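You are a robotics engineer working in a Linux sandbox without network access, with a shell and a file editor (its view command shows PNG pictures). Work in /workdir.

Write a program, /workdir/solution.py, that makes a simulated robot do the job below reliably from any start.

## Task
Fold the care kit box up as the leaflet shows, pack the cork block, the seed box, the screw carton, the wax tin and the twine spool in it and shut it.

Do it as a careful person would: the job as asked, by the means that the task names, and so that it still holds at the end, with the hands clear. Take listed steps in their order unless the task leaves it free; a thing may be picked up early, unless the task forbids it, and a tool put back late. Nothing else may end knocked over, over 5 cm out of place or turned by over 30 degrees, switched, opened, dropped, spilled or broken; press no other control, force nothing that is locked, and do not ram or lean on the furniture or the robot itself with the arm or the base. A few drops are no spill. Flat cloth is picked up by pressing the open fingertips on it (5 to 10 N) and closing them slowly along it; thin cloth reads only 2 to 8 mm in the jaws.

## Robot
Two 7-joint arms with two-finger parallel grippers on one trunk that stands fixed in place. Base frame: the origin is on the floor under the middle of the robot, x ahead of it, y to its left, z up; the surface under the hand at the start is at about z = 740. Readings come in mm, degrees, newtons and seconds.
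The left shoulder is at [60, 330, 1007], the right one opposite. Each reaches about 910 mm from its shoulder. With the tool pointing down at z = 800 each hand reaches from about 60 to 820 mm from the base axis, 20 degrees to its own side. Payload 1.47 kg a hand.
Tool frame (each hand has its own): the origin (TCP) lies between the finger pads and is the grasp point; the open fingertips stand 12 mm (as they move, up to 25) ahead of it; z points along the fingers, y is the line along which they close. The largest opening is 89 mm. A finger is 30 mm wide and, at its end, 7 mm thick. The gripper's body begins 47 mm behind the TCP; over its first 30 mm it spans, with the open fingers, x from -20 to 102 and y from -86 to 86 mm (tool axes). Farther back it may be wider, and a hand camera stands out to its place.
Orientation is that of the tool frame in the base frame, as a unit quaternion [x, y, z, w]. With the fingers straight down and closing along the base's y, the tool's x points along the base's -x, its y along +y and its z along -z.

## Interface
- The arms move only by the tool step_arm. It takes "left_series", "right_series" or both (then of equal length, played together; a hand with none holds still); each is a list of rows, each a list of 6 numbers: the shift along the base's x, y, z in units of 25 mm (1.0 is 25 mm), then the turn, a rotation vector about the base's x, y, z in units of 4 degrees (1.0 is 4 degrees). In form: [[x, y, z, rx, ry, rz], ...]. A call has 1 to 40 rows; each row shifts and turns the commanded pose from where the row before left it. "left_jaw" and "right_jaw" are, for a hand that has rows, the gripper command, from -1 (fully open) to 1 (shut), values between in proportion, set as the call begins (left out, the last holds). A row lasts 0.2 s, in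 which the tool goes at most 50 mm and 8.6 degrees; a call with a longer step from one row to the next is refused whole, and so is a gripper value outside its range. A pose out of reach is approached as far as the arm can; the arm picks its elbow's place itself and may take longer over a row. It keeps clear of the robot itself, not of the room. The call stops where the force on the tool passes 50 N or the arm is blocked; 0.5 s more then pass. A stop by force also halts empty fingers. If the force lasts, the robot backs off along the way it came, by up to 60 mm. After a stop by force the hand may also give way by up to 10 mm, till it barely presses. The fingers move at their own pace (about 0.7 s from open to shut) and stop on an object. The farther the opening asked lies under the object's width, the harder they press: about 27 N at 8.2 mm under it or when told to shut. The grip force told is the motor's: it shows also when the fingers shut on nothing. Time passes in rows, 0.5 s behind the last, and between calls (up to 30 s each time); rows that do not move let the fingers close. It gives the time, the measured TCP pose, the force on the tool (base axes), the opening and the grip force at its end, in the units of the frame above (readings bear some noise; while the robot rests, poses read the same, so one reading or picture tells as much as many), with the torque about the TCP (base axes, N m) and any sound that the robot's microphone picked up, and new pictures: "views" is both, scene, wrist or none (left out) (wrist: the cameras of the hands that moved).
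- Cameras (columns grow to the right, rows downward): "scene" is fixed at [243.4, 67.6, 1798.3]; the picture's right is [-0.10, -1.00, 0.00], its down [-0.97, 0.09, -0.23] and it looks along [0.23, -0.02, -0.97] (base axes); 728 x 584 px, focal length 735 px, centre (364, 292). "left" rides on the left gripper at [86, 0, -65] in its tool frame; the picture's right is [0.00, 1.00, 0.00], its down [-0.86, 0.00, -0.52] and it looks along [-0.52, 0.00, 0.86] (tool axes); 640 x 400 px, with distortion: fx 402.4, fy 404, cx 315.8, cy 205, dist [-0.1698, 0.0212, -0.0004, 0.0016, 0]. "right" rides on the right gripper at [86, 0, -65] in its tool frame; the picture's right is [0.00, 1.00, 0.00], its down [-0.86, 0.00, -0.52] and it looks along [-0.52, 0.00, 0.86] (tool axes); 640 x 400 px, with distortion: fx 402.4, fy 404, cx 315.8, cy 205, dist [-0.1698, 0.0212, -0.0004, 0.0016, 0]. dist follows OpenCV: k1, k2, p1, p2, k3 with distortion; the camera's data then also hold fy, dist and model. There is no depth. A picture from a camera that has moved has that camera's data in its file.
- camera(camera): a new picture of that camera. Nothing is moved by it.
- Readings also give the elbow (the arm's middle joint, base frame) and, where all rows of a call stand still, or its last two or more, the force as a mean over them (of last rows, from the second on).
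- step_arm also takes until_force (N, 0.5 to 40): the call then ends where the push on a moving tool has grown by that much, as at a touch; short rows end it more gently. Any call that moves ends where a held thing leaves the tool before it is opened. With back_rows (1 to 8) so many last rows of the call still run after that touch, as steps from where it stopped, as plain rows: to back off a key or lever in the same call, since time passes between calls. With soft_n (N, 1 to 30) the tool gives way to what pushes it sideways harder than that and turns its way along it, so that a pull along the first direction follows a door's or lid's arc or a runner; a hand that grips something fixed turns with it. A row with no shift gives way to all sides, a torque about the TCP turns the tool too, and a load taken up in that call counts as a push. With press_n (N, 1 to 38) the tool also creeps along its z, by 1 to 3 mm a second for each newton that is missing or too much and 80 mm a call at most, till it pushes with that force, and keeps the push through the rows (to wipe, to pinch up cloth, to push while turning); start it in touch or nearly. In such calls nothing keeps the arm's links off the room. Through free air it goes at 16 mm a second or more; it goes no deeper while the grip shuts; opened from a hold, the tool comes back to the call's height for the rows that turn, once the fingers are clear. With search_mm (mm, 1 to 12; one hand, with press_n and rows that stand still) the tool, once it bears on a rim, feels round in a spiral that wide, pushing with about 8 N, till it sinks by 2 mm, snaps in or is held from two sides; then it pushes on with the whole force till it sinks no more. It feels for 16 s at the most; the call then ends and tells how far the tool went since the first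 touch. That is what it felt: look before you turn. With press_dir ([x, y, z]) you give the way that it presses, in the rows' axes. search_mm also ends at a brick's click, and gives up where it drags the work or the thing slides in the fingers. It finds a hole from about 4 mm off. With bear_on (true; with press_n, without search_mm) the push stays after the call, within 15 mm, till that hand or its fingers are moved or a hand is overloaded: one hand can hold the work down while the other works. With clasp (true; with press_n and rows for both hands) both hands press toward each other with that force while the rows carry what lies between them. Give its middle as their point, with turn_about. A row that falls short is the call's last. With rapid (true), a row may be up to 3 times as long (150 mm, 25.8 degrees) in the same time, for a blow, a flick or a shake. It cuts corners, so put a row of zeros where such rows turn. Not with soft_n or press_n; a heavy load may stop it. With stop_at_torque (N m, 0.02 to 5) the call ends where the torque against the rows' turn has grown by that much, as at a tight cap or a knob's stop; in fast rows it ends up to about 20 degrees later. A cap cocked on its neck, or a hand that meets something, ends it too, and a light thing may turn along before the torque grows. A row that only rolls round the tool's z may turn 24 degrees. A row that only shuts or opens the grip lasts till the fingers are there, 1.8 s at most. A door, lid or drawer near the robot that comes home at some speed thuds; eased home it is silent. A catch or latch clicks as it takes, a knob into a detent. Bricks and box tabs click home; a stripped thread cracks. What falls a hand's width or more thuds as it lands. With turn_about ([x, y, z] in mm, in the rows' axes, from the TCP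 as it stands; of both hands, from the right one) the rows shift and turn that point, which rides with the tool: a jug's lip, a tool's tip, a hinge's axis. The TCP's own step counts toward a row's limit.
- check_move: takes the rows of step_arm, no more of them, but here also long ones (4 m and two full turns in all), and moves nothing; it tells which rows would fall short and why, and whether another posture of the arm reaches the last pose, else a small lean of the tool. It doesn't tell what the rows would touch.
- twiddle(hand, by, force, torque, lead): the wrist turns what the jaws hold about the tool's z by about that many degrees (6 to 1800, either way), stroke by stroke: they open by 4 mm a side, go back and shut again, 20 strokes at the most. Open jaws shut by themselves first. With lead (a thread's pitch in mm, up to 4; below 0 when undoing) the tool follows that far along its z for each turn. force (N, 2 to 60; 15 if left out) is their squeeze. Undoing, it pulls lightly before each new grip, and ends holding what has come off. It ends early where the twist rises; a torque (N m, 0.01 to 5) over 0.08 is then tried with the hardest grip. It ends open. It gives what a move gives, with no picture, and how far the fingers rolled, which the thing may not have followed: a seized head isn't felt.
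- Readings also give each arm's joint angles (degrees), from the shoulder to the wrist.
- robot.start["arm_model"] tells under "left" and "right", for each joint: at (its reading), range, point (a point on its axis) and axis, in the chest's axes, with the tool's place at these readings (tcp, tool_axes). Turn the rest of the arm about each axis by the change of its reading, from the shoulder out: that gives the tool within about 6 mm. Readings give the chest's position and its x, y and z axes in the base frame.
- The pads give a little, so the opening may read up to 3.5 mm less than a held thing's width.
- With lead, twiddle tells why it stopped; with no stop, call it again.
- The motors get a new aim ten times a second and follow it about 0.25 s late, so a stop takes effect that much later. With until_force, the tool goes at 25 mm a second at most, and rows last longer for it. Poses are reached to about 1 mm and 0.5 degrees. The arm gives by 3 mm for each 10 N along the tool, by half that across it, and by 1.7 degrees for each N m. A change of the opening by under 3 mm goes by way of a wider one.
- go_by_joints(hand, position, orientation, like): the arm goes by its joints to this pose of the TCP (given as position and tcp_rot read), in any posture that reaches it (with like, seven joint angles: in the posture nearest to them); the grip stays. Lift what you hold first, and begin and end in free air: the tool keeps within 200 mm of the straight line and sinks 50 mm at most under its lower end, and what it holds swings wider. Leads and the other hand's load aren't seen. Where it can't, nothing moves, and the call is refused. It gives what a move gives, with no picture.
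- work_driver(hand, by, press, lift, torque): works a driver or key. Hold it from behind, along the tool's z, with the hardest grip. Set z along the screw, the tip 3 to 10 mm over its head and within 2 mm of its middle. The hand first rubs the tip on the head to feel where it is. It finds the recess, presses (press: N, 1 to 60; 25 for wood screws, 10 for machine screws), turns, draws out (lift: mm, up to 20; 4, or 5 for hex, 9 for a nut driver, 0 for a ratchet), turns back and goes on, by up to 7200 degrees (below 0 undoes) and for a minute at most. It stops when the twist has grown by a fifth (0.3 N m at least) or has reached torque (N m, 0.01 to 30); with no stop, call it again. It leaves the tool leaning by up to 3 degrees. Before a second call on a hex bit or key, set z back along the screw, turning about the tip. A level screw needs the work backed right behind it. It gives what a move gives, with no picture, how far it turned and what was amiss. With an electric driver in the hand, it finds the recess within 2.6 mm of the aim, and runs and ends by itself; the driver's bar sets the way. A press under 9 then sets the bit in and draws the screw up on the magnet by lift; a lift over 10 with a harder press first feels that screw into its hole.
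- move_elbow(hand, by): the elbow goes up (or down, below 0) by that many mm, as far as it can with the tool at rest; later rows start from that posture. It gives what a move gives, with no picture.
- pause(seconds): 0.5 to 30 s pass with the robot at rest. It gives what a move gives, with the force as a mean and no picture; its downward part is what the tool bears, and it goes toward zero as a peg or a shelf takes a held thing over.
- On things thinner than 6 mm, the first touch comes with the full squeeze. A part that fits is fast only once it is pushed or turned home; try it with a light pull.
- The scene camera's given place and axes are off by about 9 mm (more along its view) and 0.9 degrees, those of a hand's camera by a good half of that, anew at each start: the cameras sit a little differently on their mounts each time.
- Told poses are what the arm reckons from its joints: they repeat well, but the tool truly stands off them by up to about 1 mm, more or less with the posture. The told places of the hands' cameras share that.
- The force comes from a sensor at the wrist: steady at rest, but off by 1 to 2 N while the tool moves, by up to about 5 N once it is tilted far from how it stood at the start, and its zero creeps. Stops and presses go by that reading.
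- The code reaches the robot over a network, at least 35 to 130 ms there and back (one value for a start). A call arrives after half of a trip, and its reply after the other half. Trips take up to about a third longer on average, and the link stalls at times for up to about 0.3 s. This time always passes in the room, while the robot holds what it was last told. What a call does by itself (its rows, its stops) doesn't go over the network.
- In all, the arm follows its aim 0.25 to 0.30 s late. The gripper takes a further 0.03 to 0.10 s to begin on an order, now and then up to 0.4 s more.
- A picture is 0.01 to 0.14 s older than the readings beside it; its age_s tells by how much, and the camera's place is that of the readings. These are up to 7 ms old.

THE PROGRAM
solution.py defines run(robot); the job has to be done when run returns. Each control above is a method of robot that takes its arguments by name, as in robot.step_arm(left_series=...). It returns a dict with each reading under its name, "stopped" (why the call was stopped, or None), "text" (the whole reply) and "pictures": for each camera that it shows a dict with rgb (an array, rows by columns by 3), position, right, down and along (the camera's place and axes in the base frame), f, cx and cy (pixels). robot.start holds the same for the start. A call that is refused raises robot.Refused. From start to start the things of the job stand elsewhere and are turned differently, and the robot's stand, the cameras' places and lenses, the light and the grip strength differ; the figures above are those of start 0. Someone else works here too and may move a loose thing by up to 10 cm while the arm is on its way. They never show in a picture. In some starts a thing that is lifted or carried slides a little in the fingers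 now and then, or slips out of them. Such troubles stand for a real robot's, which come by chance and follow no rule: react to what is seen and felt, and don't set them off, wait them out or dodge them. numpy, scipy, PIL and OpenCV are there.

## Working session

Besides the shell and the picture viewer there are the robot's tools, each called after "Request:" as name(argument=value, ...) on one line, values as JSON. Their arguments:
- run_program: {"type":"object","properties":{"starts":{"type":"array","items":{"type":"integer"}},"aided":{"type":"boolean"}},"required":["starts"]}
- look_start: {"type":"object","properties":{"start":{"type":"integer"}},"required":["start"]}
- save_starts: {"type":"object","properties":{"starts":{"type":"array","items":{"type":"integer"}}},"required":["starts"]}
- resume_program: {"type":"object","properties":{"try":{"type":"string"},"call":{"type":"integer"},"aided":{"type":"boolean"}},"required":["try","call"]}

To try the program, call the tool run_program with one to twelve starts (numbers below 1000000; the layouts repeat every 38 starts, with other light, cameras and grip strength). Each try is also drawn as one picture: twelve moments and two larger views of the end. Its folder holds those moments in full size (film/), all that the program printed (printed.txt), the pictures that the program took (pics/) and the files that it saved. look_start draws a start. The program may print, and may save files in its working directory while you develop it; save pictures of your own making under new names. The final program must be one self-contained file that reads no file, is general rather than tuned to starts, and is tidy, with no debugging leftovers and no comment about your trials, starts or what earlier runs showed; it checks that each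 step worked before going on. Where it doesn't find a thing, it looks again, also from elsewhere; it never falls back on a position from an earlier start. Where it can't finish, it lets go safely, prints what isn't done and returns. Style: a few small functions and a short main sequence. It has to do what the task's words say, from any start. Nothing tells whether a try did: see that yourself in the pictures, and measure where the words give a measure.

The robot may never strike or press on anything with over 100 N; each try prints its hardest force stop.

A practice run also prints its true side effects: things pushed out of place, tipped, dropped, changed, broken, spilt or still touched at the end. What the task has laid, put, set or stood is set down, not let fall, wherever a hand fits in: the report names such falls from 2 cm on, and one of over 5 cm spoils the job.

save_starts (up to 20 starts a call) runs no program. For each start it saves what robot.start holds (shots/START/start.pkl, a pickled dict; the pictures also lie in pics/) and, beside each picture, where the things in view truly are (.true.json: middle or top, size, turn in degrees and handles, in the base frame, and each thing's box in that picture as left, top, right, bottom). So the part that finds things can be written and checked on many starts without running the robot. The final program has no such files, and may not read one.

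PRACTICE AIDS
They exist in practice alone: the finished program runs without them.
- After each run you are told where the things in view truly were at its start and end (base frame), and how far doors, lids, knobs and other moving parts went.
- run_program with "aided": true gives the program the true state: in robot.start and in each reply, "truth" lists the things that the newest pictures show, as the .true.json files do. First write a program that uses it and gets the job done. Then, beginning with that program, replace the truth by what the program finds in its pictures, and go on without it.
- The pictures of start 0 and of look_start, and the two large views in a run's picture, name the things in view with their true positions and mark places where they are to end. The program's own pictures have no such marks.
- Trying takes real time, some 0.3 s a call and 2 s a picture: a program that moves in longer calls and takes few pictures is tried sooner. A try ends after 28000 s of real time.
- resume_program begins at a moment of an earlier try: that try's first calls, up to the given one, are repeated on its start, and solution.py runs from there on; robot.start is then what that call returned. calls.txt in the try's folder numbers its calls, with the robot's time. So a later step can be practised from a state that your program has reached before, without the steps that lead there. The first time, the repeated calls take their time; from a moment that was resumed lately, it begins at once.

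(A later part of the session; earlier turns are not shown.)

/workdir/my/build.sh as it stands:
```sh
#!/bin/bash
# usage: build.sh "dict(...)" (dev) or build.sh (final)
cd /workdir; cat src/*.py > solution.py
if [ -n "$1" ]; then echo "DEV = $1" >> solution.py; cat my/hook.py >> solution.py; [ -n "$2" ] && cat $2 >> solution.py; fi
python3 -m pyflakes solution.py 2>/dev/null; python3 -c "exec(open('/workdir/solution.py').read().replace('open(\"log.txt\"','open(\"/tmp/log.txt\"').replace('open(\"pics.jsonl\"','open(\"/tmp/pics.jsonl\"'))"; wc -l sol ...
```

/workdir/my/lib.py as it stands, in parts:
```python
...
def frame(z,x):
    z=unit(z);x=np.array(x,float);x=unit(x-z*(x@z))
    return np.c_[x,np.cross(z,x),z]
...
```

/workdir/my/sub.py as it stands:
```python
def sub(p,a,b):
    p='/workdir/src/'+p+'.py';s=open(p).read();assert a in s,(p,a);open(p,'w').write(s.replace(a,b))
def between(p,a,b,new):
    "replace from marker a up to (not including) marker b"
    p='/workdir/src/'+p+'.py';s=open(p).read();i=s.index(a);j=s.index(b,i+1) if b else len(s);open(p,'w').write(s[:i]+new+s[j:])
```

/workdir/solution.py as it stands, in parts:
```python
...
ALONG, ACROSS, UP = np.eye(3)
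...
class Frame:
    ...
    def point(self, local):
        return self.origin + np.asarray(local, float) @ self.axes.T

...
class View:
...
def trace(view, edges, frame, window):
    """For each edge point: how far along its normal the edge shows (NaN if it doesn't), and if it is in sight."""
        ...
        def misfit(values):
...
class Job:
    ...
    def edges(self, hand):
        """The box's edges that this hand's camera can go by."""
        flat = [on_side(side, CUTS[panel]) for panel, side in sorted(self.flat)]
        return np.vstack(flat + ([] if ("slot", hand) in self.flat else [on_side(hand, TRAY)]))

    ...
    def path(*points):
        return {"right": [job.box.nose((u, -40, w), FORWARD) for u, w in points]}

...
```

```bash
cd /workdir && cat > /tmp/e.py <<'E'
import sys; sys.path.insert(0,'my')
from sub import *
between('b_view','def refine(','        def misfit(values)','''def traced(view, edges, frame, window):
    """The edge points that show, the pixels at which they show, and the edges' normals in the picture."""
    offset = trace(view, edges, frame, window)[0]
    model, offset = edges[np.isfinite(offset)], offset[np.isfinite(offset), None]
    spots = model[:, :3] + offset * model[:, 3:]
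    pixels = view.pixels(frame.point(spots))
    along = view.pixels(frame.point(spots + np.cross(model[:, 3:], UP))) - pixels
    return model[:, :3], pixels, along[:, ::-1] * [1, -1] / np.linalg.norm(along, axis=1, keepdims=True)


def refine(views, edges, frame, mounts=None, windows=(4, 2.5)):
    """Fit the frame to the traced edges; with mounts given, fit the cameras' mounts as well."""
    hands = list(mounts or ())
    for window in windows:
        marks = [(view, *traced(view, edges, frame, window)) for view in views]

''')
E
python3 /tmp/e.py; my/build.sh; python3 my/lint.py; diff solution.py my/final_081.py; cat my/off.py | head -40
```

```text
1536 solution.py
unused const _
166 functions
409,418d408
< def traced(view, edges, frame, window):
<     """The edge points that show, the pixels at which they show, and the edges' normals in the picture."""
<     offset = trace(view, edges, frame, window)[0]
<     model, offset = edges[np.isfinite(offset)], offset[np.isfinite(offset), None]
<     spots = model[:, :3] + offset * model[:, 3:]
<     pixels = view.pixels(frame.point(spots))
<     along = view.pixels(frame.point(spots + np.cross(model[:, 3:], UP))) - pixels
<     return model[:, :3], pixels, along[:, ::-1] * [1, -1] / np.linalg.norm(along, axis=1, keepdims=True)
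< 
< 
423c413,421
<         marks = [(view, *traced(view, edges, frame, window)) for view in views]
---
>         marks = []
>         for view in views:
>             offset = trace(view, edges, frame, window)[0]
>             model, offset = edges[np.isfinite(offset)], offset[np.isfinite(offset), None]
>             spots = model[:, :3] + offset * model[:, 3:]
>             pixels = view.pixels(frame.point(spots))
>             along = view.pixels(frame.point(spots + np.cross(model[:, 3:], UP))) - pixels
>             across = along[:, ::-1] * [1, -1] / np.linalg.norm(along, axis=1, keepdims=True)
>             marks.append((view, model[:, :3], pixels, across))
import sys,glob,json,os,time
sys.path.insert(0,'/workdir/my')
import cam
def loadsrc(*parts):
    g={}
    for p in parts: exec(compile(open(p if '/' in p else f'/workdir/src/{p}.py').read(),p,'exec'),g)
    return g
def pics(run,lo=1,hi=9999):
    out=[]
    for f in sorted(glob.glob(f'/workdir/runs/{run}/pics/*.png')):
        n,h=os.path.basename(f)[:-4].split('_')
        if h in('left','right') and lo<=int(n)<=hi: out.append((int(n),h,cam.load(f)))
    return out
def true_things(n):
    T={}
    for c in ('scene','left','right'):
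        for t in json.load(open(f'/workdir/shots/{n}/pics/000_{c}.true.json'))['things']: T[t['name']]=t
    return T
import pickle,numpy as np
np.set_printoptions(precision=1,suppress=True,linewidth=200)
def source(): return ''.join(open(f).read() for f in sorted(glob.glob('/workdir/src/*.py')))
def shots(run):
    "[(info, picture)] of a hooked run"
    info=[json.loads(l) for l in open(f'/workdir/runs/{run}/pics.jsonl')];info=[i for i in info if i['hand']!='scene']
    P=pics(run);P=P[len(P)-len(info):]
    return [(i,p) for i,(n,h,p) in zip(info,P)]
def mkview(g,i,p,mounts):
    v=g['View'](p,i['hand'],mounts[i['hand']]);v.hide_fingers(np.array(i['pose'][0]),g['Rotation'].from_quat(i['pose'][1]).as_matrix(),i['pose'][2]);v.info=i
    t=i['truth']['care kit box'];v.true=g['Frame'](t['centre'][0],t['centre'][1],g['wrap'](t['yaw']+90));return v
def err(g,f,T): return np.r_[T.local(f.origin)[:2],g['wrap'](f.yaw-T.yaw)]
def state(run,k): return pickle.load(open(f'/workdir/runs/{run}/state{k}.pkl','rb'))
def draw(g,v,frame,edges=None,pts=None):
    import cv2
    im=np.ascontiguousarray(np.nan_to_num(v.rgb,nan=60)[...,::-1].astype(np.uint8))
    if edges is not None:
        o,s=g['trace'](v,edges,frame,3.5)
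        for p,a,b in zip(v.pixels(frame.point(edges[:,:3])),o,s):
            if abs(p).max()<3000: cv2.circle(im,(int(p[0]),int(p[1])),2,(0,200,0) if abs(a)<1.8 else (0,0,255) if b else (255,0,0),-1)
    if pts is not None:
        for p in v.pixels(frame.point(pts)).reshape(-1,2): cv2.circle(im,(int(p[0]),int(p[1])),1,(255,255,0),-1)
```

```bash
cd /workdir && cp solution.py my/final_081.py && rm -rf my/src_081 && cp -r src my/src_081 && md5sum solution.py
```

```text
b3e99752518d7abd6948be084e130f83  solution.py
```

Request:
run_program(starts=[28,29,30,31,32,33,34,35,36,37], aided=false)

```text
start 28: the program ran to its end; ended at 757 s after 415 calls; force stops 0; side effects: none; picture: runs/081_start28/film.png
truly, at the start (base frame, mm): care kit box middle [573.0, -140.0, 741.0], turned -121.0 degrees; cork block middle [501.0, 231.0, 763.0], turned 161.0 degrees; care kit box inside top [575.0, -141.0, 743.0], turned -121.0 degrees; seed box middle [513.0, 130.0, 762.0], turned 162.0 degrees; screw carton middle [424.0, 167.0, 765.0], turned 153.0 degrees; wax tin middle [579.0, 297.0, 763.0], turned 158.0 degrees; twine spool middle [490.0, 332.0, 767.0], turned 158.0 degrees; goods board middle [502.0, 233.0, 746.0], turned 158.0 degrees; care kit box wall top middle [469.0, -79.0, 741.0], turned to -0.0 degrees (shut 90.0, open 0.0); care kit box front wall middle [491.0, -91.0, 741.0], turned to -0.0 degrees (shut 90.0, open 0.0); care kit box inner wall middle [448.0, -66.0, 741.0], turned to 0.0 degrees (shut 90.0, open 0.0); care kit box right front ear middle [426.0, -196.0, 741.0], turned to -0.0 degrees (shut 90.0, open 0.0); care kit box right side middle [510.0, -246.0, 741.0], turned to 0.0 degrees (shut 90.0, open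 0.0); care kit box left front ear middle [552.0, 15.0, 741.0], turned to -0.0 degrees (shut 90.0, open 0.0); care kit box left side middle [636.0, -34.0, 741.0], turned to 0.0 degrees (shut 90.0, open 0.0); care kit box back wall middle [655.0, -189.0, 741.0], turned to -0.0 degrees (shut 90.0, open 0.0)
truly, at the end (base frame, mm): care kit box middle [472.0, -139.0, 741.0], turned -88.0 degrees; cork block middle [449.0, -196.0, 754.0], turned 2.0 degrees; care kit box inside top [474.0, -139.0, 743.0], turned -88.0 degrees; seed box middle [452.0, -137.0, 753.0], turned 3.0 degrees; screw carton middle [447.0, -80.0, 756.0], turned 3.0 degrees; wax tin middle [511.0, -149.0, 754.0], turned 111.0 degrees; twine spool middle [511.0, -82.0, 758.0], turned 111.0 degrees; care kit box right lid wing middle [479.0, -236.0, 766.0], turned to 88.9 degrees (shut 90.0, open 0.0); care kit box right side middle [475.0, -241.0, 763.0], turned to 89.4 degrees (shut 90.0, open 0.0); care kit box right back ear middle [545.0, -215.0, 763.0], turned to 91.4 degrees (shut 90.0, open 0.0); care kit box lid middle [479.0, -139.0, 783.0], turned to 93.2 degrees (shut 90.0, open 0.0); care kit box wall top middle [401.0, -141.0, 785.0], turned to 86.5 degrees (shut 90.0, open 0.0); care kit box lid flap middle [409.0, -141.0, 764.0], turned to 86.6 degrees (shut 90.0, open 0.0); care kit box inner wall middle [405.0, -141.0, 764.0], turned to 92.6 degrees (shut 90.0, open 0.0); care kit box front wall middle [398.0, -141.0, 763.0], turned to 89.3 degrees (shut 90.0, open 0.0); care kit box back wall middle [547.0, -137.0, 763.0], turned to 88.2 degrees (shut 90.0, open 0.0)
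truly, parts that move: care kit box wall top turns from 90 (shut) to 0 (open) degrees: -0 at the start, -0.3 to 128 on the way, 86.5 at the end; care kit box front wall turns from 90 (shut) to 0 (open) degrees: -0 at the start, -0.1 to 90.5 on the way, 89.3 at the end; care kit box inner wall turns from 90 (shut) to 0 (open) degrees: 0 at the start, 0 to 106.5 on the way, 92.6 at the end; care kit box right front ear turns from 90 (shut) to 0 (open) degrees: -0 at the start, -21.4 to 149.3 on the way, 89.5 at the end; care kit box right side turns from 90 (shut) to 0 (open) degrees: 0 at the start, 0 to 143.7 on the way, 89.4 at the end; care kit box left front ear turns from 90 (shut) to 0 (open) degrees: -0 at the start, -17.9 to 148.6 on the way, 89.5 at the end; care kit box left side turns from 90 (shut) to 0 (open) degrees: 0 at the start, -0.1 to 142.4 on the way, 88.9 at the end; care kit box back wall turns from 90 (shut) to 0 (open) degrees: -0 at the start, -0.2 to 90.8 on the way, 88.2 at the end
The box is folded, packed and shut.

start 29: the program ran to its end; ended at 702 s after 403 calls; force stops 0; side effects: none; picture: runs/081_start29/film.png
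truly, at the start (base frame, mm): care kit box middle [618.0, -231.0, 741.0], turned -100.0 degrees; cork block middle [635.0, 120.0, 763.0], turned 18.0 degrees; care kit box inside top [620.0, -231.0, 743.0], turned -100.0 degrees; seed box middle [566.0, 195.0, 762.0], turned 19.0 degrees; screw carton middle [659.0, 217.0, 765.0], turned 10.0 degrees; wax tin middle [611.0, 21.0, 763.0], turned 15.0 degrees; twine spool middle [704.0, 45.0, 767.0], turned 15.0 degrees; care kit box inner wall middle [475.0, -207.0, 741.0], turned to 0.0 degrees (shut 90.0, open 0.0); care kit box wall top middle [499.0, -211.0, 741.0], turned to -0.0 degrees (shut 90.0, open 0.0); care kit box front wall middle [523.0, -215.0, 741.0], turned to -0.0 degrees (shut 90.0, open 0.0); care kit box left front ear middle [542.0, -94.0, 741.0], turned to -0.0 degrees (shut 90.0, open 0.0); goods board middle [635.0, 118.0, 746.0], turned 15.0 degrees; care kit box right front ear middle [501.0, -336.0, 741.0], turned to -0.0 degrees (shut 90.0, open 0.0); care kit box left side middle [638.0, -110.0, 741.0], turned to 0.0 degrees (shut 90.0, open 0.0)
truly, at the end (base frame, mm): care kit box middle [491.0, -205.0, 741.0], turned -90.0 degrees; cork block middle [467.0, -261.0, 754.0], turned 0.0 degrees; care kit box inside top [493.0, -205.0, 743.0], turned -90.0 degrees; seed box middle [469.0, -203.0, 753.0], turned 0.0 degrees; screw carton middle [467.0, -147.0, 756.0], turned 1.0 degrees; wax tin middle [530.0, -216.0, 754.0], turned -17.0 degrees; twine spool middle [532.0, -150.0, 758.0], turned -15.0 degrees; care kit box right lid wing middle [494.0, -303.0, 767.0], turned to 87.4 degrees (shut 90.0, open 0.0); care kit box right side middle [491.0, -307.0, 763.0], turned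 to 89.2 degrees (shut 90.0, open 0.0); care kit box right back ear middle [561.0, -282.0, 763.0], turned to 91.2 degrees (shut 90.0, open 0.0); care kit box lid middle [497.0, -205.0, 783.0], turned to 92.3 degrees (shut 90.0, open 0.0); care kit box wall top middle [420.0, -205.0, 785.0], turned to 85.8 degrees (shut 90.0, open 0.0); care kit box lid flap middle [428.0, -205.0, 765.0], turned to 87.6 degrees (shut 90.0, open 0.0); care kit box inner wall middle [424.0, -205.0, 764.0], turned to 93.2 degrees (shut 90.0, open 0.0); care kit box back wall middle [565.0, -205.0, 763.0], turned to 88.6 degrees (shut 90.0, open 0.0); care kit box front wall middle [417.0, -205.0, 763.0], turned to 89.3 degrees (shut 90.0, open 0.0)
truly, parts that move: care kit box inner wall turns from 90 (shut) to 0 (open) degrees: 0 at the start, 0 to 108.9 on the way, 93.2 at the end; care kit box wall top turns from 90 (shut) to 0 (open) degrees: -0 at the start, -0 to 127.6 on the way, 85.8 at the end; care kit box front wall turns from 90 (shut) to 0 (open) degrees: -0 at the start, -0.1 to 90.6 on the way, 89.3 at the end; care kit box left front ear turns from 90 (shut) to 0 (open) degrees: -0 at the start, -18.2 to 150.2 on the way, 89.5 at the end; care kit box right front ear turns from 90 (shut) to 0 (open) degrees: -0 at the start, -19.9 to 149.2 on the way, 89.5 at the end; care kit box left side turns from 90 (shut) to 0 (open) degrees: 0 at the start, -0.2 to 142.6 on the way, 88.9 at the end; care kit box right side turns from 90 (shut) to 0 (open) degrees: 0 at the start, 0 to 143.2 on the way, 89.2 at the end; care kit box back wall turns from 90 (shut) to 0 (open) degrees: -0 at the start, -0.2 to 90.7 on the way, 88.6 at the end
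The box is folded, packed and shut.

start 30: the program ran to its end; ended at 736 s after 394 calls; force stops 0; side effects: none; picture: runs/081_start30/film.png
truly, at the start (base frame, mm): care kit box middle [532.0, -205.0, 741.0], turned -85.0 degrees; cork block middle [537.0, 221.0, 763.0], turned -1.0 degrees; care kit box inside top [533.0, -205.0, 743.0], turned -85.0 degrees; seed box middle [495.0, 313.0, 762.0], turned 0.0 degrees; screw carton middle [591.0, 305.0, 765.0], turned -9.0 degrees; wax tin middle [483.0, 134.0, 763.0], turned -4.0 degrees; twine spool middle [579.0, 128.0, 767.0], turned -4.0 degrees; care kit box left front ear middle [424.0, -91.0, 741.0], turned to -0.0 degrees (shut 90.0, open 0.0); care kit box inner wall middle [387.0, -218.0, 741.0], turned to -0.0 degrees (shut 90.0, open 0.0); care kit box wall top middle [411.0, -215.0, 741.0], turned to -0.0 degrees (shut 90.0, open 0.0); care kit box left side middle [521.0, -82.0, 741.0], turned to 0.0 degrees (shut 90.0, open 0.0); care kit box front wall middle [436.0, -213.0, 741.0], turned to -0.0 degrees (shut 90.0, open 0.0); goods board middle [537.0, 219.0, 746.0], turned -4.0 degrees; care kit box left back ear middle [616.0, -75.0, 741.0], turned to 0.0 degrees (shut 90.0, open 0.0); care kit box right front ear middle [445.0, -336.0, 741.0], turned to -0.0 degrees (shut 90.0, open 0.0); care kit box back wall middle [627.0, -197.0, 741.0], turned to -0.0 degrees (shut 90.0, open 0.0)
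truly, at the end (base frame, mm): care kit box middle [469.0, -140.0, 741.0], turned -90.0 degrees; cork block middle [448.0, -198.0, 754.0], turned 0.0 degrees; care kit box inside top [471.0, -140.0, 743.0], turned -90.0 degrees; seed box middle [448.0, -141.0, 753.0], turned -180.0 degrees; screw carton middle [447.0, -84.0, 756.0], turned 0.0 degrees; wax tin middle [510.0, -153.0, 754.0], turned -33.0 degrees; twine spool middle [513.0, -86.0, 758.0], turned -34.0 degrees; care kit box right lid wing middle [474.0, -238.0, 766.0], turned to 88.5 degrees (shut 90.0, open 0.0); care kit box right side middle [470.0, -242.0, 763.0], turned to 89.4 degrees (shut 90.0, open 0.0); care kit box right back ear middle [539.0, -217.0, 763.0], turned to 92.7 degrees (shut 90.0, open 0.0); care kit box lid middle [475.0, -140.0, 783.0], turned to 93.0 degrees (shut 90.0, open 0.0); care kit box wall top middle [398.0, -141.0, 785.0], turned to 85.1 degrees (shut 90.0, open 0.0); care kit box lid flap middle [406.0, -141.0, 764.0], turned to 86.9 degrees (shut 90.0, open 0.0); care kit box inner wall middle [402.0, -141.0, 764.0], turned to 93.9 degrees (shut 90.0, open 0.0); care kit box back wall middle [544.0, -140.0, 763.0], turned to 88.5 degrees (shut 90.0, open 0.0); care kit box front wall middle [395.0, -141.0, 763.0], turned to 89.3 degrees (shut 90.0, open 0.0)
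truly, parts that move: care kit box left front ear turns from 90 (shut) to 0 (open) degrees: -0 at the start, -21.4 to 147 on the way, 89.5 at the end; care kit box inner wall turns from 90 (shut) to 0 (open) degrees: -0 at the start, -0 to 108.1 on the way, 93.9 at the end; care kit box wall top turns from 90 (shut) to 0 (open) degrees: -0 at the start, -0 to 129.3 on the way, 85.1 at the end; care kit box left side turns from 90 (shut) to 0 (open) degrees: 0 at the start, -0.1 to 143.7 on the way, 88.8 at the end; care kit box front wall turns from 90 (shut) to 0 (open) degrees: -0 at the start, -0 to 90.5 on the way, 89.3 at the end; care kit box left back ear turns from 90 (shut) to 0 (open) degrees: 0 at the start, -21.4 to 163.6 on the way, 90.2 at the end; care kit box right front ear turns from 90 (shut) to 0 (open) degrees: -0 at the start, -19.5 to 149.2 on the way, 89.5 at the end; care kit box back wall turns from 90 (shut) to 0 (open) degrees: -0 at the start, -0.2 to 90.8 on the way, 88.5 at the end
The box is folded, packed and shut.

start 31: the program ran to its end; ended at 798 s after 439 calls; force stops 0; side effects: none; picture: runs/081_start31/film.png
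truly, at the start (base frame, mm): care kit box middle [594.0, -146.0, 741.0], turned -95.0 degrees; cork block middle [455.0, 281.0, 763.0], turned -5.0 degrees; care kit box inside top [595.0, -146.0, 743.0], turned -95.0 degrees; seed box middle [420.0, 377.0, 762.0], turned -4.0 degrees; screw carton middle [514.0, 361.0, 765.0], turned -13.0 degrees; wax tin middle [395.0, 199.0, 763.0], turned -8.0 degrees; twine spool middle [490.0, 185.0, 767.0], turned -8.0 degrees; care kit box left front ear middle [507.0, -15.0, 741.0], turned to -0.0 degrees (shut 90.0, open 0.0); care kit box inner wall middle [449.0, -133.0, 741.0], turned to 0.0 degrees (shut 90.0, open 0.0); care kit box wall top middle [474.0, -135.0, 741.0], turned to -0.0 degrees (shut 90.0, open 0.0); care kit box front wall middle [498.0, -137.0, 741.0], turned to -0.0 degrees (shut 90.0, open 0.0); care kit box left side middle [605.0, -23.0, 741.0], turned to 0.0 degrees (shut 90.0, open 0.0); goods board middle [454.0, 279.0, 746.0], turned -8.0 degrees; care kit box right front ear middle [485.0, -260.0, 741.0], turned to -0.0 degrees (shut 90.0, open 0.0); care kit box left back ear middle [699.0, -32.0, 741.0], turned to 0.0 degrees (shut 90.0, open 0.0); care kit box back wall middle [689.0, -154.0, 741.0], turned to -0.0 degrees (shut 90.0, open 0.0)
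truly, at the end (base frame, mm): care kit box middle [471.0, -139.0, 741.0], turned -90.0 degrees; cork block middle [447.0, -198.0, 754.0], turned -179.0 degrees; care kit box inside top [473.0, -139.0, 743.0], turned -90.0 degrees; seed box middle [449.0, -139.0, 753.0], turned -179.0 degrees; screw carton middle [447.0, -82.0, 756.0], turned -180.0 degrees; wax tin middle [512.0, -152.0, 754.0], turned -42.0 degrees; twine spool middle [512.0, -85.0, 758.0], turned -47.0 degrees; care kit box right lid wing middle [477.0, -237.0, 765.0], turned to 87.8 degrees (shut 90.0, open 0.0); care kit box right side middle [472.0, -241.0, 763.0], turned to 89.6 degrees (shut 90.0, open 0.0); care kit box right back ear middle [542.0, -216.0, 763.0], turned to 90.3 degrees (shut 90.0, open 0.0); care kit box lid middle [478.0, -139.0, 782.0], turned to 94.9 degrees (shut 90.0, open 0.0); care kit box wall top middle [400.0, -140.0, 785.0], turned to 85.2 degrees (shut 90.0, open 0.0); care kit box inner wall middle [404.0, -139.0, 764.0], turned to 93.9 degrees (shut 90.0, open 0.0); care kit box lid flap middle [409.0, -139.0, 762.0], turned to 84.7 degrees (shut 90.0, open 0.0); care kit box front wall middle [397.0, -140.0, 763.0], turned to 89.3 degrees (shut 90.0, open 0.0); care kit box back wall middle [546.0, -139.0, 763.0], turned to 87.3 degrees (shut 90.0, open 0.0)
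truly, parts that move: care kit box left front ear turns from 90 (shut) to 0 (open) degrees: -0 at the start, -23.5 to 148 on the way, 89.5 at the end; care kit box inner wall turns from 90 (shut) to 0 (open) degrees: 0 at the start, 0 to 108.4 on the way, 93.9 at the end; care kit box wall top turns from 90 (shut) to 0 (open) degrees: -0 at the start, -0 to 127.6 on the way, 85.2 at the end; care kit box front wall turns from 90 (shut) to 0 (open) degrees: -0 at the start, -0 to 90.6 on the way, 89.3 at the end; care kit box left side turns from 90 (shut) to 0 (open) degrees: 0 at the start, -0.1 to 144.5 on the way, 88.8 at the end; care kit box right front ear turns from 90 (shut) to 0 (open) degrees: -0 at the start, -23.2 to 148.3 on the way, 89.5 at the end; care kit box left back ear turns from 90 (shut) to 0 (open) degrees: 0 at the start, -23.4 to 165.4 on the way, 90.2 at the end; care kit box back wall turns from 90 (shut) to 0 (open) degrees: -0 at the start, -0.2 to 90.7 on the way, 87.3 at the end
The box is folded, packed and shut.

start 32: the program ran to its end; ended at 484 s after 287 calls; force stops 0; side effects: kit left back ear is still touched; picture: runs/081_start32/film.png
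truly, at the start (base frame, mm): care kit box middle [621.0, -249.0, 741.0], turned -87.0 degrees; cork block middle [556.0, 16.0, 763.0], turned -88.0 degrees; care kit box inside top [623.0, -249.0, 743.0], turned -87.0 degrees; seed box middle [647.0, 63.0, 762.0], turned -87.0 degrees; screw carton middle [644.0, -33.0, 765.0], turned -96.0 degrees; wax tin middle [467.0, 66.0, 763.0], turned -91.0 degrees; twine spool middle [466.0, -30.0, 767.0], turned -91.0 degrees; care kit box inner wall middle [476.0, -257.0, 741.0], turned to 0.0 degrees (shut 90.0, open 0.0); care kit box wall top middle [501.0, -255.0, 741.0], turned to -0.0 degrees (shut 90.0, open 0.0); care kit box front wall middle [526.0, -254.0, 741.0], turned to -0.0 degrees (shut 90.0, open 0.0); goods board middle [554.0, 16.0, 746.0], turned -91.0 degrees; care kit leaflet middle [830.0, 110.0, 873.0], turned -90.0 degrees; care kit box left front ear middle [517.0, -131.0, 741.0], turned to -0.0 degrees (shut 90.0, open 0.0); care kit box right front ear middle [530.0, -377.0, 741.0], turned to -0.0 degrees (shut 90.0, open 0.0); care kit box left side middle [615.0, -126.0, 741.0], turned to 0.0 degrees (shut 90.0, open 0.0); care kit box right side middle [628.0, -372.0, 741.0], turned to 0.0 degrees (shut 90.0, open 0.0)
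truly, at the end (base frame, mm): care kit box middle [389.0, -260.0, 741.0], turned -85.0 degrees; cork block middle [556.0, 16.0, 763.0], turned -88.0 degrees; care kit box inside top [391.0, -260.0, 743.0], turned -85.0 degrees; seed box middle [647.0, 63.0, 762.0], turned -87.0 degrees; screw carton middle [644.0, -33.0, 765.0], turned -96.0 degrees; wax tin middle [467.0, 66.0, 763.0], turned -91.0 degrees; twine spool middle [466.0, -30.0, 767.0], turned -91.0 degrees; care kit box left back ear middle [450.0, -176.0, 763.0], turned to 94.1 degrees (shut 90.0, open 0.0); care kit box back wall middle [484.0, -251.0, 741.0], turned to 0.0 degrees (shut 90.0, open 0.0); care kit box left side middle [379.0, -158.0, 763.0], turned to 88.9 degrees (shut 90.0, open 0.0); care kit box left lid wing middle [566.0, -129.0, 742.0], turned to 0.2 degrees (shut 90.0, open 0.0); care kit box lid middle [574.0, -242.0, 741.0], turned to -0.0 degrees (shut 90.0, open 0.0); care kit box right back ear middle [470.0, -330.0, 763.0], turned to 82.9 degrees (shut 90.0, open 0.0); care kit box wall top middle [318.0, -266.0, 785.0], turned to 82.0 degrees (shut 90.0, open 0.0); care kit box inner wall middle [322.0, -266.0, 764.0], turned to 97.0 degrees (shut 90.0, open 0.0); care kit box front wall middle [315.0, -267.0, 763.0], turned to 89.4 degrees (shut 90.0, open 0.0)
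truly, parts that move: care kit box inner wall turns from 90 (shut) to 0 (open) degrees: 0 at the start, 0 to 109.2 on the way, 97 at the end; care kit box wall top turns from 90 (shut) to 0 (open) degrees: -0 at the start, -0 to 126.3 on the way, 82 at the end; care kit box front wall turns from 90 (shut) to 0 (open) degrees: -0 at the start, -0 to 90.2 on the way, 89.4 at the end; care kit box left front ear turns from 90 (shut) to 0 (open) degrees: -0 at the start, -19.9 to 149.1 on the way, 89.5 at the end; care kit box right front ear turns from 90 (shut) to 0 (open) degrees: -0 at the start, -20.8 to 148 on the way, 89.5 at the end; care kit box left side turns from 90 (shut) to 0 (open) degrees: 0 at the start, -0.1 to 143.2 on the way, 88.9 at the end; care kit box right side turns from 90 (shut) to 0 (open) degrees: 0 at the start, 0 to 143.5 on the way, 88.6 at the end; care kit box back wall turns from 90 (shut) to 0 (open) degrees: -0 at the start, -0.2 to 0.3 on the way, 0 at the end
Stopped: the place is out of reach. Not done: squaring the left back ear; squaring the right back ear; folding the right wing; folding the flap; folding the left wing; raising the back wall; packing the cork block; packing the seed box; packing the screw carton; packing the wax tin; packing the twine spool; shutting the lid.

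start 33: the program ran to its end; ended at 766 s after 411 calls; force stops 0; side effects: none; picture: runs/081_start33/film.png
truly, at the start (base frame, mm): care kit box middle [519.0, -113.0, 741.0], turned -91.0 degrees; cork block middle [455.0, 301.0, 763.0], turned -165.0 degrees; care kit box inside top [520.0, -113.0, 743.0], turned -91.0 degrees; seed box middle [520.0, 223.0, 762.0], turned -164.0 degrees; screw carton middle [426.0, 205.0, 765.0], turned -173.0 degrees; wax tin middle [483.0, 399.0, 763.0], turned -168.0 degrees; twine spool middle [389.0, 379.0, 767.0], turned -168.0 degrees; care kit box front wall middle [423.0, -111.0, 741.0], turned to -0.0 degrees (shut 90.0, open 0.0); goods board middle [454.0, 303.0, 746.0], turned -168.0 degrees; care kit box left front ear middle [423.0, 12.0, 741.0], turned to -0.0 degrees (shut 90.0, open 0.0); care kit box wall top middle [398.0, -111.0, 741.0], turned to -0.0 degrees (shut 90.0, open 0.0); care kit box left side middle [521.0, 10.0, 741.0], turned to 0.0 degrees (shut 90.0, open 0.0); care kit box inner wall middle [374.0, -111.0, 741.0], turned to 0.0 degrees (shut 90.0, open 0.0); care kit box back wall middle [614.0, -114.0, 741.0], turned to -0.0 degrees (shut 90.0, open 0.0); care kit box left back ear middle [616.0, 8.0, 741.0], turned to 0.0 degrees (shut 90.0, open 0.0); care kit box right front ear middle [419.0, -234.0, 741.0], turned to -0.0 degrees (shut 90.0, open 0.0)
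truly, at the end (base frame, mm): care kit box middle [471.0, -141.0, 741.0], turned -90.0 degrees; cork block middle [448.0, -198.0, 754.0], turned -179.0 degrees; care kit box inside top [473.0, -141.0, 743.0], turned -90.0 degrees; seed box middle [449.0, -139.0, 753.0], turned -179.0 degrees; screw carton middle [449.0, -83.0, 756.0], turned -179.0 degrees; wax tin middle [511.0, -154.0, 754.0], turned 132.0 degrees; twine spool middle [512.0, -86.0, 758.0], turned 132.0 degrees; care kit box right lid wing middle [476.0, -238.0, 767.0], turned to 87.7 degrees (shut 90.0, open 0.0); care kit box right side middle [472.0, -243.0, 763.0], turned to 89.4 degrees (shut 90.0, open 0.0); care kit box right back ear middle [542.0, -218.0, 763.0], turned to 91.4 degrees (shut 90.0, open 0.0); care kit box lid middle [478.0, -141.0, 783.0], turned to 93.7 degrees (shut 90.0, open 0.0); care kit box wall top middle [400.0, -141.0, 785.0], turned to 84.9 degrees (shut 90.0, open 0.0); care kit box lid flap middle [408.0, -141.0, 764.0], turned to 85.9 degrees (shut 90.0, open 0.0); care kit box inner wall middle [404.0, -141.0, 764.0], turned to 94.1 degrees (shut 90.0, open 0.0); care kit box front wall middle [397.0, -141.0, 763.0], turned to 89.3 degrees (shut 90.0, open 0.0); care kit box back wall middle [546.0, -140.0, 763.0], turned to 87.4 degrees (shut 90.0, open 0.0)
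truly, parts that move: care kit box front wall turns from 90 (shut) to 0 (open) degrees: -0 at the start, -0 to 90.5 on the way, 89.3 at the end; care kit box left front ear turns from 90 (shut) to 0 (open) degrees: -0 at the start, -20.1 to 148.5 on the way, 89.5 at the end; care kit box wall top turns from 90 (shut) to 0 (open) degrees: -0 at the start, -0 to 126.3 on the way, 84.9 at the end; care kit box left side turns from 90 (shut) to 0 (open) degrees: 0 at the start, -0.1 to 143.3 on the way, 88.8 at the end; care kit box inner wall turns from 90 (shut) to 0 (open) degrees: 0 at the start, 0 to 108.9 on the way, 94.1 at the end; care kit box back wall turns from 90 (shut) to 0 (open) degrees: -0 at the start, -0.2 to 90.7 on the way, 87.4 at the end; care kit box left back ear turns from 90 (shut) to 0 (open) degrees: 0 at the start, -20.1 to 163.7 on the way, 94 at the end; care kit box right front ear turns from 90 (shut) to 0 (open) degrees: -0 at the start, -23 to 148.2 on the way, 89.5 at the end
The box is folded, packed and shut.

start 34: the program ran to its end; ended at 703 s after 393 calls; force stops 0; side effects: none; picture: runs/081_start34/film.png
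truly, at the start (base frame, mm): care kit box middle [492.0, -170.0, 741.0], turned -104.0 degrees; cork block middle [547.0, 212.0, 763.0], turned 80.0 degrees; care kit box inside top [494.0, -170.0, 743.0], turned -104.0 degrees; seed box middle [448.0, 185.0, 762.0], turned 81.0 degrees; screw carton middle [471.0, 278.0, 765.0], turned 72.0 degrees; wax tin middle [624.0, 146.0, 763.0], turned 77.0 degrees; twine spool middle [645.0, 240.0, 767.0], turned 77.0 degrees; care kit box wall top middle [375.0, -140.0, 741.0], turned to -0.0 degrees (shut 90.0, open 0.0); care kit box inner wall middle [351.0, -134.0, 741.0], turned to -0.0 degrees (shut 90.0, open 0.0); care kit box front wall middle [399.0, -146.0, 741.0], turned to -0.0 degrees (shut 90.0, open 0.0); care kit box left front ear middle [427.0, -26.0, 741.0], turned to 0.0 degrees (shut 90.0, open 0.0); goods board middle [549.0, 212.0, 746.0], turned 77.0 degrees; care kit box left side middle [522.0, -50.0, 741.0], turned to 0.0 degrees (shut 90.0, open 0.0); care kit box right front ear middle [367.0, -265.0, 741.0], turned to -0.0 degrees (shut 90.0, open 0.0); care kit box right side middle [462.0, -289.0, 741.0], turned to 0.0 degrees (shut 90.0, open 0.0); care kit box back wall middle [585.0, -193.0, 741.0], turned to -0.0 degrees (shut 90.0, open 0.0)
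truly, at the end (base frame, mm): care kit box middle [468.0, -142.0, 741.0], turned -89.0 degrees; cork block middle [449.0, -198.0, 754.0], turned 1.0 degrees; care kit box inside top [470.0, -142.0, 743.0], turned -89.0 degrees; seed box middle [447.0, -140.0, 753.0], turned 1.0 degrees; screw carton middle [443.0, -84.0, 756.0], turned 1.0 degrees; wax tin middle [507.0, -152.0, 754.0], turned 39.0 degrees; twine spool middle [509.0, -84.0, 758.0], turned 30.0 degrees; care kit box right lid wing middle [473.0, -240.0, 767.0], turned to 88.6 degrees (shut 90.0, open 0.0); care kit box right side middle [470.0, -244.0, 763.0], turned to 89.2 degrees (shut 90.0, open 0.0); care kit box right back ear middle [540.0, -218.0, 763.0], turned to 91.5 degrees (shut 90.0, open 0.0); care kit box lid middle [474.0, -142.0, 783.0], turned to 91.3 degrees (shut 90.0, open 0.0); care kit box wall top middle [397.0, -144.0, 785.0], turned to 85.9 degrees (shut 90.0, open 0.0); care kit box lid flap middle [405.0, -143.0, 765.0], turned to 88.8 degrees (shut 90.0, open 0.0); care kit box inner wall middle [401.0, -144.0, 764.0], turned to 93.1 degrees (shut 90.0, open 0.0); care kit box back wall middle [543.0, -141.0, 763.0], turned to 89.6 degrees (shut 90.0, open 0.0); care kit box front wall middle [394.0, -144.0, 763.0], turned to 89.3 degrees (shut 90.0, open 0.0)
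truly, parts that move: care kit box wall top turns from 90 (shut) to 0 (open) degrees: -0 at the start, -0 to 129.9 on the way, 85.9 at the end; care kit box inner wall turns from 90 (shut) to 0 (open) degrees: -0 at the start, -0 to 108.4 on the way, 93.1 at the end; care kit box front wall turns from 90 (shut) to 0 (open) degrees: -0 at the start, -0 to 90.5 on the way, 89.3 at the end; care kit box left front ear turns from 90 (shut) to 0 (open) degrees: 0 at the start, -17.5 to 149.6 on the way, 89.5 at the end; care kit box left side turns from 90 (shut) to 0 (open) degrees: 0 at the start, -0.2 to 142.3 on the way, 88.9 at the end; care kit box right front ear turns from 90 (shut) to 0 (open) degrees: -0 at the start, -26.9 to 146.1 on the way, 89.5 at the end; care kit box right side turns from 90 (shut) to 0 (open) degrees: 0 at the start, 0 to 145.7 on the way, 89.2 at the end; care kit box back wall turns from 90 (shut) to 0 (open) degrees: -0 at the start, -0.2 to 90.8 on the way, 89.6 at the end
The box is folded, packed and shut.

start 35: the program ran to its end; ended at 808 s after 422 calls; force stops 0; side effects: none; picture: runs/081_start35/film.png
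truly, at the start (base frame, mm): care kit box middle [535.0, -245.0, 741.0], turned -98.0 degrees; cork block middle [494.0, 142.0, 763.0], turned 159.0 degrees; care kit box inside top [537.0, -245.0, 743.0], turned -98.0 degrees; seed box middle [501.0, 41.0, 762.0], turned 160.0 degrees; screw carton middle [414.0, 82.0, 765.0], turned 151.0 degrees; wax tin middle [575.0, 205.0, 763.0], turned 156.0 degrees; twine spool middle [487.0, 244.0, 767.0], turned 156.0 degrees; care kit box left front ear middle [455.0, -110.0, 741.0], turned to -0.0 degrees (shut 90.0, open 0.0); care kit box wall top middle [416.0, -229.0, 741.0], turned to -0.0 degrees (shut 90.0, open 0.0); care kit box front wall middle [440.0, -232.0, 741.0], turned to -0.0 degrees (shut 90.0, open 0.0); care kit box inner wall middle [392.0, -226.0, 741.0], turned to 0.0 degrees (shut 90.0, open 0.0); goods board middle [495.0, 144.0, 746.0], turned 156.0 degrees; care kit box left side middle [552.0, -123.0, 741.0], turned to 0.0 degrees (shut 90.0, open 0.0); care kit box right front ear middle [422.0, -354.0, 741.0], turned to -0.0 degrees (shut 90.0, open 0.0); care kit box left back ear middle [646.0, -135.0, 741.0], turned to 0.0 degrees (shut 90.0, open 0.0); care kit box back wall middle [630.0, -257.0, 741.0], turned to -0.0 degrees (shut 90.0, open 0.0)
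truly, at the end (base frame, mm): care kit box middle [472.0, -161.0, 741.0], turned -90.0 degrees; cork block middle [448.0, -218.0, 754.0], turned 0.0 degrees; care kit box inside top [473.0, -161.0, 743.0], turned -90.0 degrees; seed box middle [449.0, -161.0, 753.0], turned -180.0 degrees; screw carton middle [449.0, -105.0, 756.0], turned 0.0 degrees; wax tin middle [513.0, -175.0, 754.0], turned 116.0 degrees; twine spool middle [513.0, -107.0, 758.0], turned 116.0 degrees; care kit box right lid wing middle [476.0, -259.0, 767.0], turned to 87.6 degrees (shut 90.0, open 0.0); care kit box right side middle [471.0, -263.0, 763.0], turned to 89.3 degrees (shut 90.0, open 0.0); care kit box right back ear middle [541.0, -239.0, 763.0], turned to 91.8 degrees (shut 90.0, open 0.0); care kit box lid middle [479.0, -161.0, 784.0], turned to 93.2 degrees (shut 90.0, open 0.0); care kit box wall top middle [401.0, -161.0, 785.0], turned to 83.9 degrees (shut 90.0, open 0.0); care kit box lid flap middle [409.0, -161.0, 766.0], turned to 86.4 degrees (shut 90.0, open 0.0); care kit box inner wall middle [404.0, -161.0, 764.0], turned to 95.1 degrees (shut 90.0, open 0.0); care kit box back wall middle [547.0, -162.0, 763.0], turned to 87.5 degrees (shut 90.0, open 0.0); care kit box front wall middle [397.0, -161.0, 763.0], turned to 89.3 degrees (shut 90.0, open 0.0)
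truly, parts that move: care kit box left front ear turns from 90 (shut) to 0 (open) degrees: -0 at the start, -21.8 to 148.2 on the way, 89.5 at the end; care kit box wall top turns from 90 (shut) to 0 (open) degrees: -0 at the start, -0 to 127.7 on the way, 83.9 at the end; care kit box front wall turns from 90 (shut) to 0 (open) degrees: -0 at the start, -0 to 90.4 on the way, 89.3 at the end; care kit box inner wall turns from 90 (shut) to 0 (open) degrees: 0 at the start, 0 to 109.9 on the way, 95.1 at the end; care kit box left side turns from 90 (shut) to 0 (open) degrees: 0 at the start, -0.1 to 143.9 on the way, 88.8 at the end; care kit box right front ear turns from 90 (shut) to 0 (open) degrees: -0 at the start, -19.8 to 150.4 on the way, 89.5 at the end; care kit box left back ear turns from 90 (shut) to 0 (open) degrees: 0 at the start, -21.8 to 164.7 on the way, 93.7 at the end; care kit box back wall turns from 90 (shut) to 0 (open) degrees: -0 at the start, -0.2 to 90.8 on the way, 87.5 at the end
The box is folded, packed and shut.

start 36: the program ran to its end; ended at 715 s after 404 calls; force stops 0; side effects: none; picture: runs/081_start36/film.png
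truly, at the start (base frame, mm): care kit box middle [541.0, -134.0, 741.0], turned -106.0 degrees; cork block middle [495.0, 182.0, 763.0], turned 105.0 degrees; care kit box inside top [543.0, -134.0, 743.0], turned -106.0 degrees; seed box middle [417.0, 117.0, 762.0], turned 106.0 degrees; screw carton middle [399.0, 211.0, 765.0], turned 97.0 degrees; wax tin middle [593.0, 154.0, 763.0], turned 102.0 degrees; twine spool middle [573.0, 248.0, 767.0], turned 102.0 degrees; care kit box front wall middle [449.0, -108.0, 741.0], turned to -0.0 degrees (shut 90.0, open 0.0); care kit box wall top middle [425.0, -101.0, 741.0], turned to -0.0 degrees (shut 90.0, open 0.0); care kit box inner wall middle [402.0, -94.0, 741.0], turned to 0.0 degrees (shut 90.0, open 0.0); care kit box right front ear middle [414.0, -226.0, 741.0], turned to -0.0 degrees (shut 90.0, open 0.0); care kit box right side middle [508.0, -252.0, 741.0], turned to 0.0 degrees (shut 90.0, open 0.0); care kit box left front ear middle [481.0, 11.0, 741.0], turned to -0.0 degrees (shut 90.0, open 0.0); care kit box left side middle [575.0, -15.0, 741.0], turned to 0.0 degrees (shut 90.0, open 0.0); care kit box back wall middle [633.0, -160.0, 741.0], turned to -0.0 degrees (shut 90.0, open 0.0); goods board middle [497.0, 183.0, 746.0], turned 102.0 degrees
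truly, at the end (base frame, mm): care kit box middle [469.0, -141.0, 741.0], turned -90.0 degrees; cork block middle [446.0, -196.0, 754.0], turned 0.0 degrees; care kit box inside top [471.0, -141.0, 743.0], turned -90.0 degrees; seed box middle [447.0, -139.0, 753.0], turned 0.0 degrees; screw carton middle [444.0, -82.0, 756.0], turned 1.0 degrees; wax tin middle [508.0, -152.0, 754.0], turned 62.0 degrees; twine spool middle [509.0, -85.0, 758.0], turned 52.0 degrees; care kit box right lid wing middle [474.0, -238.0, 768.0], turned to 89.7 degrees (shut 90.0, open 0.0); care kit box right side middle [470.0, -243.0, 763.0], turned to 89.3 degrees (shut 90.0, open 0.0); care kit box right back ear middle [540.0, -218.0, 763.0], turned to 91.4 degrees (shut 90.0, open 0.0); care kit box lid middle [476.0, -141.0, 784.0], turned to 92.9 degrees (shut 90.0, open 0.0); care kit box wall top middle [398.0, -141.0, 785.0], turned to 86.0 degrees (shut 90.0, open 0.0); care kit box lid flap middle [406.0, -141.0, 767.0], turned to 86.6 degrees (shut 90.0, open 0.0); care kit box inner wall middle [402.0, -141.0, 764.0], turned to 93.0 degrees (shut 90.0, open 0.0); care kit box back wall middle [544.0, -141.0, 763.0], turned to 87.4 degrees (shut 90.0, open 0.0); care kit box front wall middle [395.0, -141.0, 763.0], turned to 89.3 degrees (shut 90.0, open 0.0)
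truly, parts that move: care kit box front wall turns from 90 (shut) to 0 (open) degrees: -0 at the start, -0.2 to 90.4 on the way, 89.3 at the end; care kit box wall top turns from 90 (shut) to 0 (open) degrees: -0 at the start, -0.1 to 128 on the way, 86 at the end; care kit box inner wall turns from 90 (shut) to 0 (open) degrees: 0 at the start, 0 to 107.7 on the way, 93 at the end; care kit box right front ear turns from 90 (shut) to 0 (open) degrees: -0 at the start, -24.9 to 147.8 on the way, 89.5 at the end; care kit box right side turns from 90 (shut) to 0 (open) degrees: 0 at the start, 0 to 145 on the way, 89.3 at the end; care kit box left front ear turns from 90 (shut) to 0 (open) degrees: -0 at the start, -20.8 to 149.8 on the way, 89.5 at the end; care kit box left side turns from 90 (shut) to 0 (open) degrees: 0 at the start, -0.1 to 143.5 on the way, 88.9 at the end; care kit box back wall turns from 90 (shut) to 0 (open) degrees: -0 at the start, -0.2 to 90.7 on the way, 87.4 at the end
The box is folded, packed and shut.

start 37: the program ran to its end; ended at 701 s after 402 calls; force stops 0; side effects: none; picture: runs/081_start37/film.png
truly, at the start (base frame, mm): care kit box middle [527.0, -186.0, 741.0], turned -93.0 degrees; cork block middle [563.0, 158.0, 763.0], turned 25.0 degrees; care kit box inside top [529.0, -187.0, 743.0], turned -93.0 degrees; seed box middle [484.0, 223.0, 762.0], turned 26.0 degrees; screw carton middle [574.0, 258.0, 765.0], turned 17.0 degrees; wax tin middle [553.0, 57.0, 763.0], turned 22.0 degrees; twine spool middle [642.0, 93.0, 767.0], turned 22.0 degrees; goods board middle [564.0, 156.0, 746.0], turned 22.0 degrees; care kit box front wall middle [432.0, -181.0, 741.0], turned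 to -0.0 degrees (shut 90.0, open 0.0); care kit box wall top middle [407.0, -180.0, 741.0], turned to -0.0 degrees (shut 90.0, open 0.0); care kit box inner wall middle [383.0, -178.0, 741.0], turned to -0.0 degrees (shut 90.0, open 0.0); care kit box right front ear middle [423.0, -304.0, 741.0], turned to -0.0 degrees (shut 90.0, open 0.0); care kit box left front ear middle [437.0, -58.0, 741.0], turned to -0.0 degrees (shut 90.0, open 0.0); care kit box right side middle [521.0, -309.0, 741.0], turned to 0.0 degrees (shut 90.0, open 0.0); care kit box left side middle [534.0, -63.0, 741.0], turned to 0.0 degrees (shut 90.0, open 0.0); care kit box back wall middle [623.0, -192.0, 741.0], turned to -0.0 degrees (shut 90.0, open 0.0)
truly, at the end (base frame, mm): care kit box middle [470.0, -165.0, 741.0], turned -90.0 degrees; cork block middle [446.0, -221.0, 754.0], turned -1.0 degrees; care kit box inside top [472.0, -165.0, 743.0], turned -90.0 degrees; seed box middle [448.0, -163.0, 753.0], turned -1.0 degrees; screw carton middle [446.0, -106.0, 756.0], turned -1.0 degrees; wax tin middle [510.0, -177.0, 754.0], turned -9.0 degrees; twine spool middle [514.0, -112.0, 758.0], turned -9.0 degrees; care kit box right lid wing middle [474.0, -263.0, 767.0], turned to 87.4 degrees (shut 90.0, open 0.0); care kit box right side middle [470.0, -267.0, 763.0], turned to 89.3 degrees (shut 90.0, open 0.0); care kit box right back ear middle [540.0, -243.0, 763.0], turned to 90.4 degrees (shut 90.0, open 0.0); care kit box lid middle [477.0, -165.0, 783.0], turned to 93.1 degrees (shut 90.0, open 0.0); care kit box wall top middle [399.0, -165.0, 785.0], turned to 84.9 degrees (shut 90.0, open 0.0); care kit box lid flap middle [407.0, -165.0, 765.0], turned to 86.6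 degrees (shut 90.0, open 0.0); care kit box inner wall middle [403.0, -165.0, 764.0], turned to 94.1 degrees (shut 90.0, open 0.0); care kit box back wall middle [545.0, -166.0, 763.0], turned to 87.8 degrees (shut 90.0, open 0.0); care kit box front wall middle [396.0, -165.0, 763.0], turned to 89.3 degrees (shut 90.0, open 0.0)
truly, parts that move: care kit box front wall turns from 90 (shut) to 0 (open) degrees: -0 at the start, -0 to 90.5 on the way, 89.3 at the end; care kit box wall top turns from 90 (shut) to 0 (open) degrees: -0 at the start, -0 to 126.9 on the way, 84.9 at the end; care kit box inner wall turns from 90 (shut) to 0 (open) degrees: -0 at the start, -0 to 108.7 on the way, 94.1 at the end; care kit box right front ear turns from 90 (shut) to 0 (open) degrees: -0 at the start, -17.6 to 148.6 on the way, 89.5 at the end; care kit box left front ear turns from 90 (shut) to 0 (open) degrees: -0 at the start, -19.8 to 149.9 on the way, 89.5 at the end; care kit box right side turns from 90 (shut) to 0 (open) degrees: 0 at the start, 0 to 142.4 on the way, 89.3 at the end; care kit box left side turns from 90 (shut) to 0 (open) degrees: 0 at the start, -0.1 to 143.2 on the way, 88.8 at the end; care kit box back wall turns from 90 (shut) to 0 (open) degrees: -0 at the start, -0.2 to 90.8 on the way, 87.8 at the end
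The box is folded, packed and shut.
```

```bash
cd /workdir; ls runs/081_start32; tail -110 runs/081_start32/calls.txt | cut -c1-200 | head -50
```

```text
calls.txt
film
film.png
pics
printed.txt
solution.py
178 318.0 s camera
179 320.5 s step_arm
180 322.9 s step_arm
181 324.9 s step_arm
182 325.0 s camera
183 327.0 s step_arm
184 328.9 s step_arm
185 329.8 s step_arm
186 330.7 s step_arm
187 331.6 s step_arm
188 332.9 s step_arm
189 335.5 s step_arm
190 338.0 s step_arm
191 339.1 s step_arm
192 339.3 s camera
193 341.0 s step_arm
194 343.5 s step_arm
195 344.7 s step_arm
196 344.9 s camera
197 347.1 s step_arm
198 349.7 s step_arm
199 351.0 s step_arm
200 351.9 s step_arm
201 352.8 s step_arm
202 354.1 s step_arm
203 356.8 s step_arm
204 358.5 s step_arm
205 360.4 s step_arm
206 360.5 s camera
207 362.1 s step_arm
208 364.7 s step_arm
209 366.6 s step_arm
210 366.7 s camera
211 368.7 s step_arm
212 370.6 s step_arm
213 371.5 s step_arm
214 372.4 s step_arm
215 373.4 s step_arm
216 374.6 s step_arm
217 377.3 s step_arm
218 379.8 s step_arm
219 381.7 s step_arm
220 381.9 s camera
221 383.5 s step_arm
222 386.0 s step_arm
223 387.9 s step_arm
224 388.0 s camera
225 390.0 s step_arm
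226 391.9 s step_arm
227 392.8 s step_arm
```

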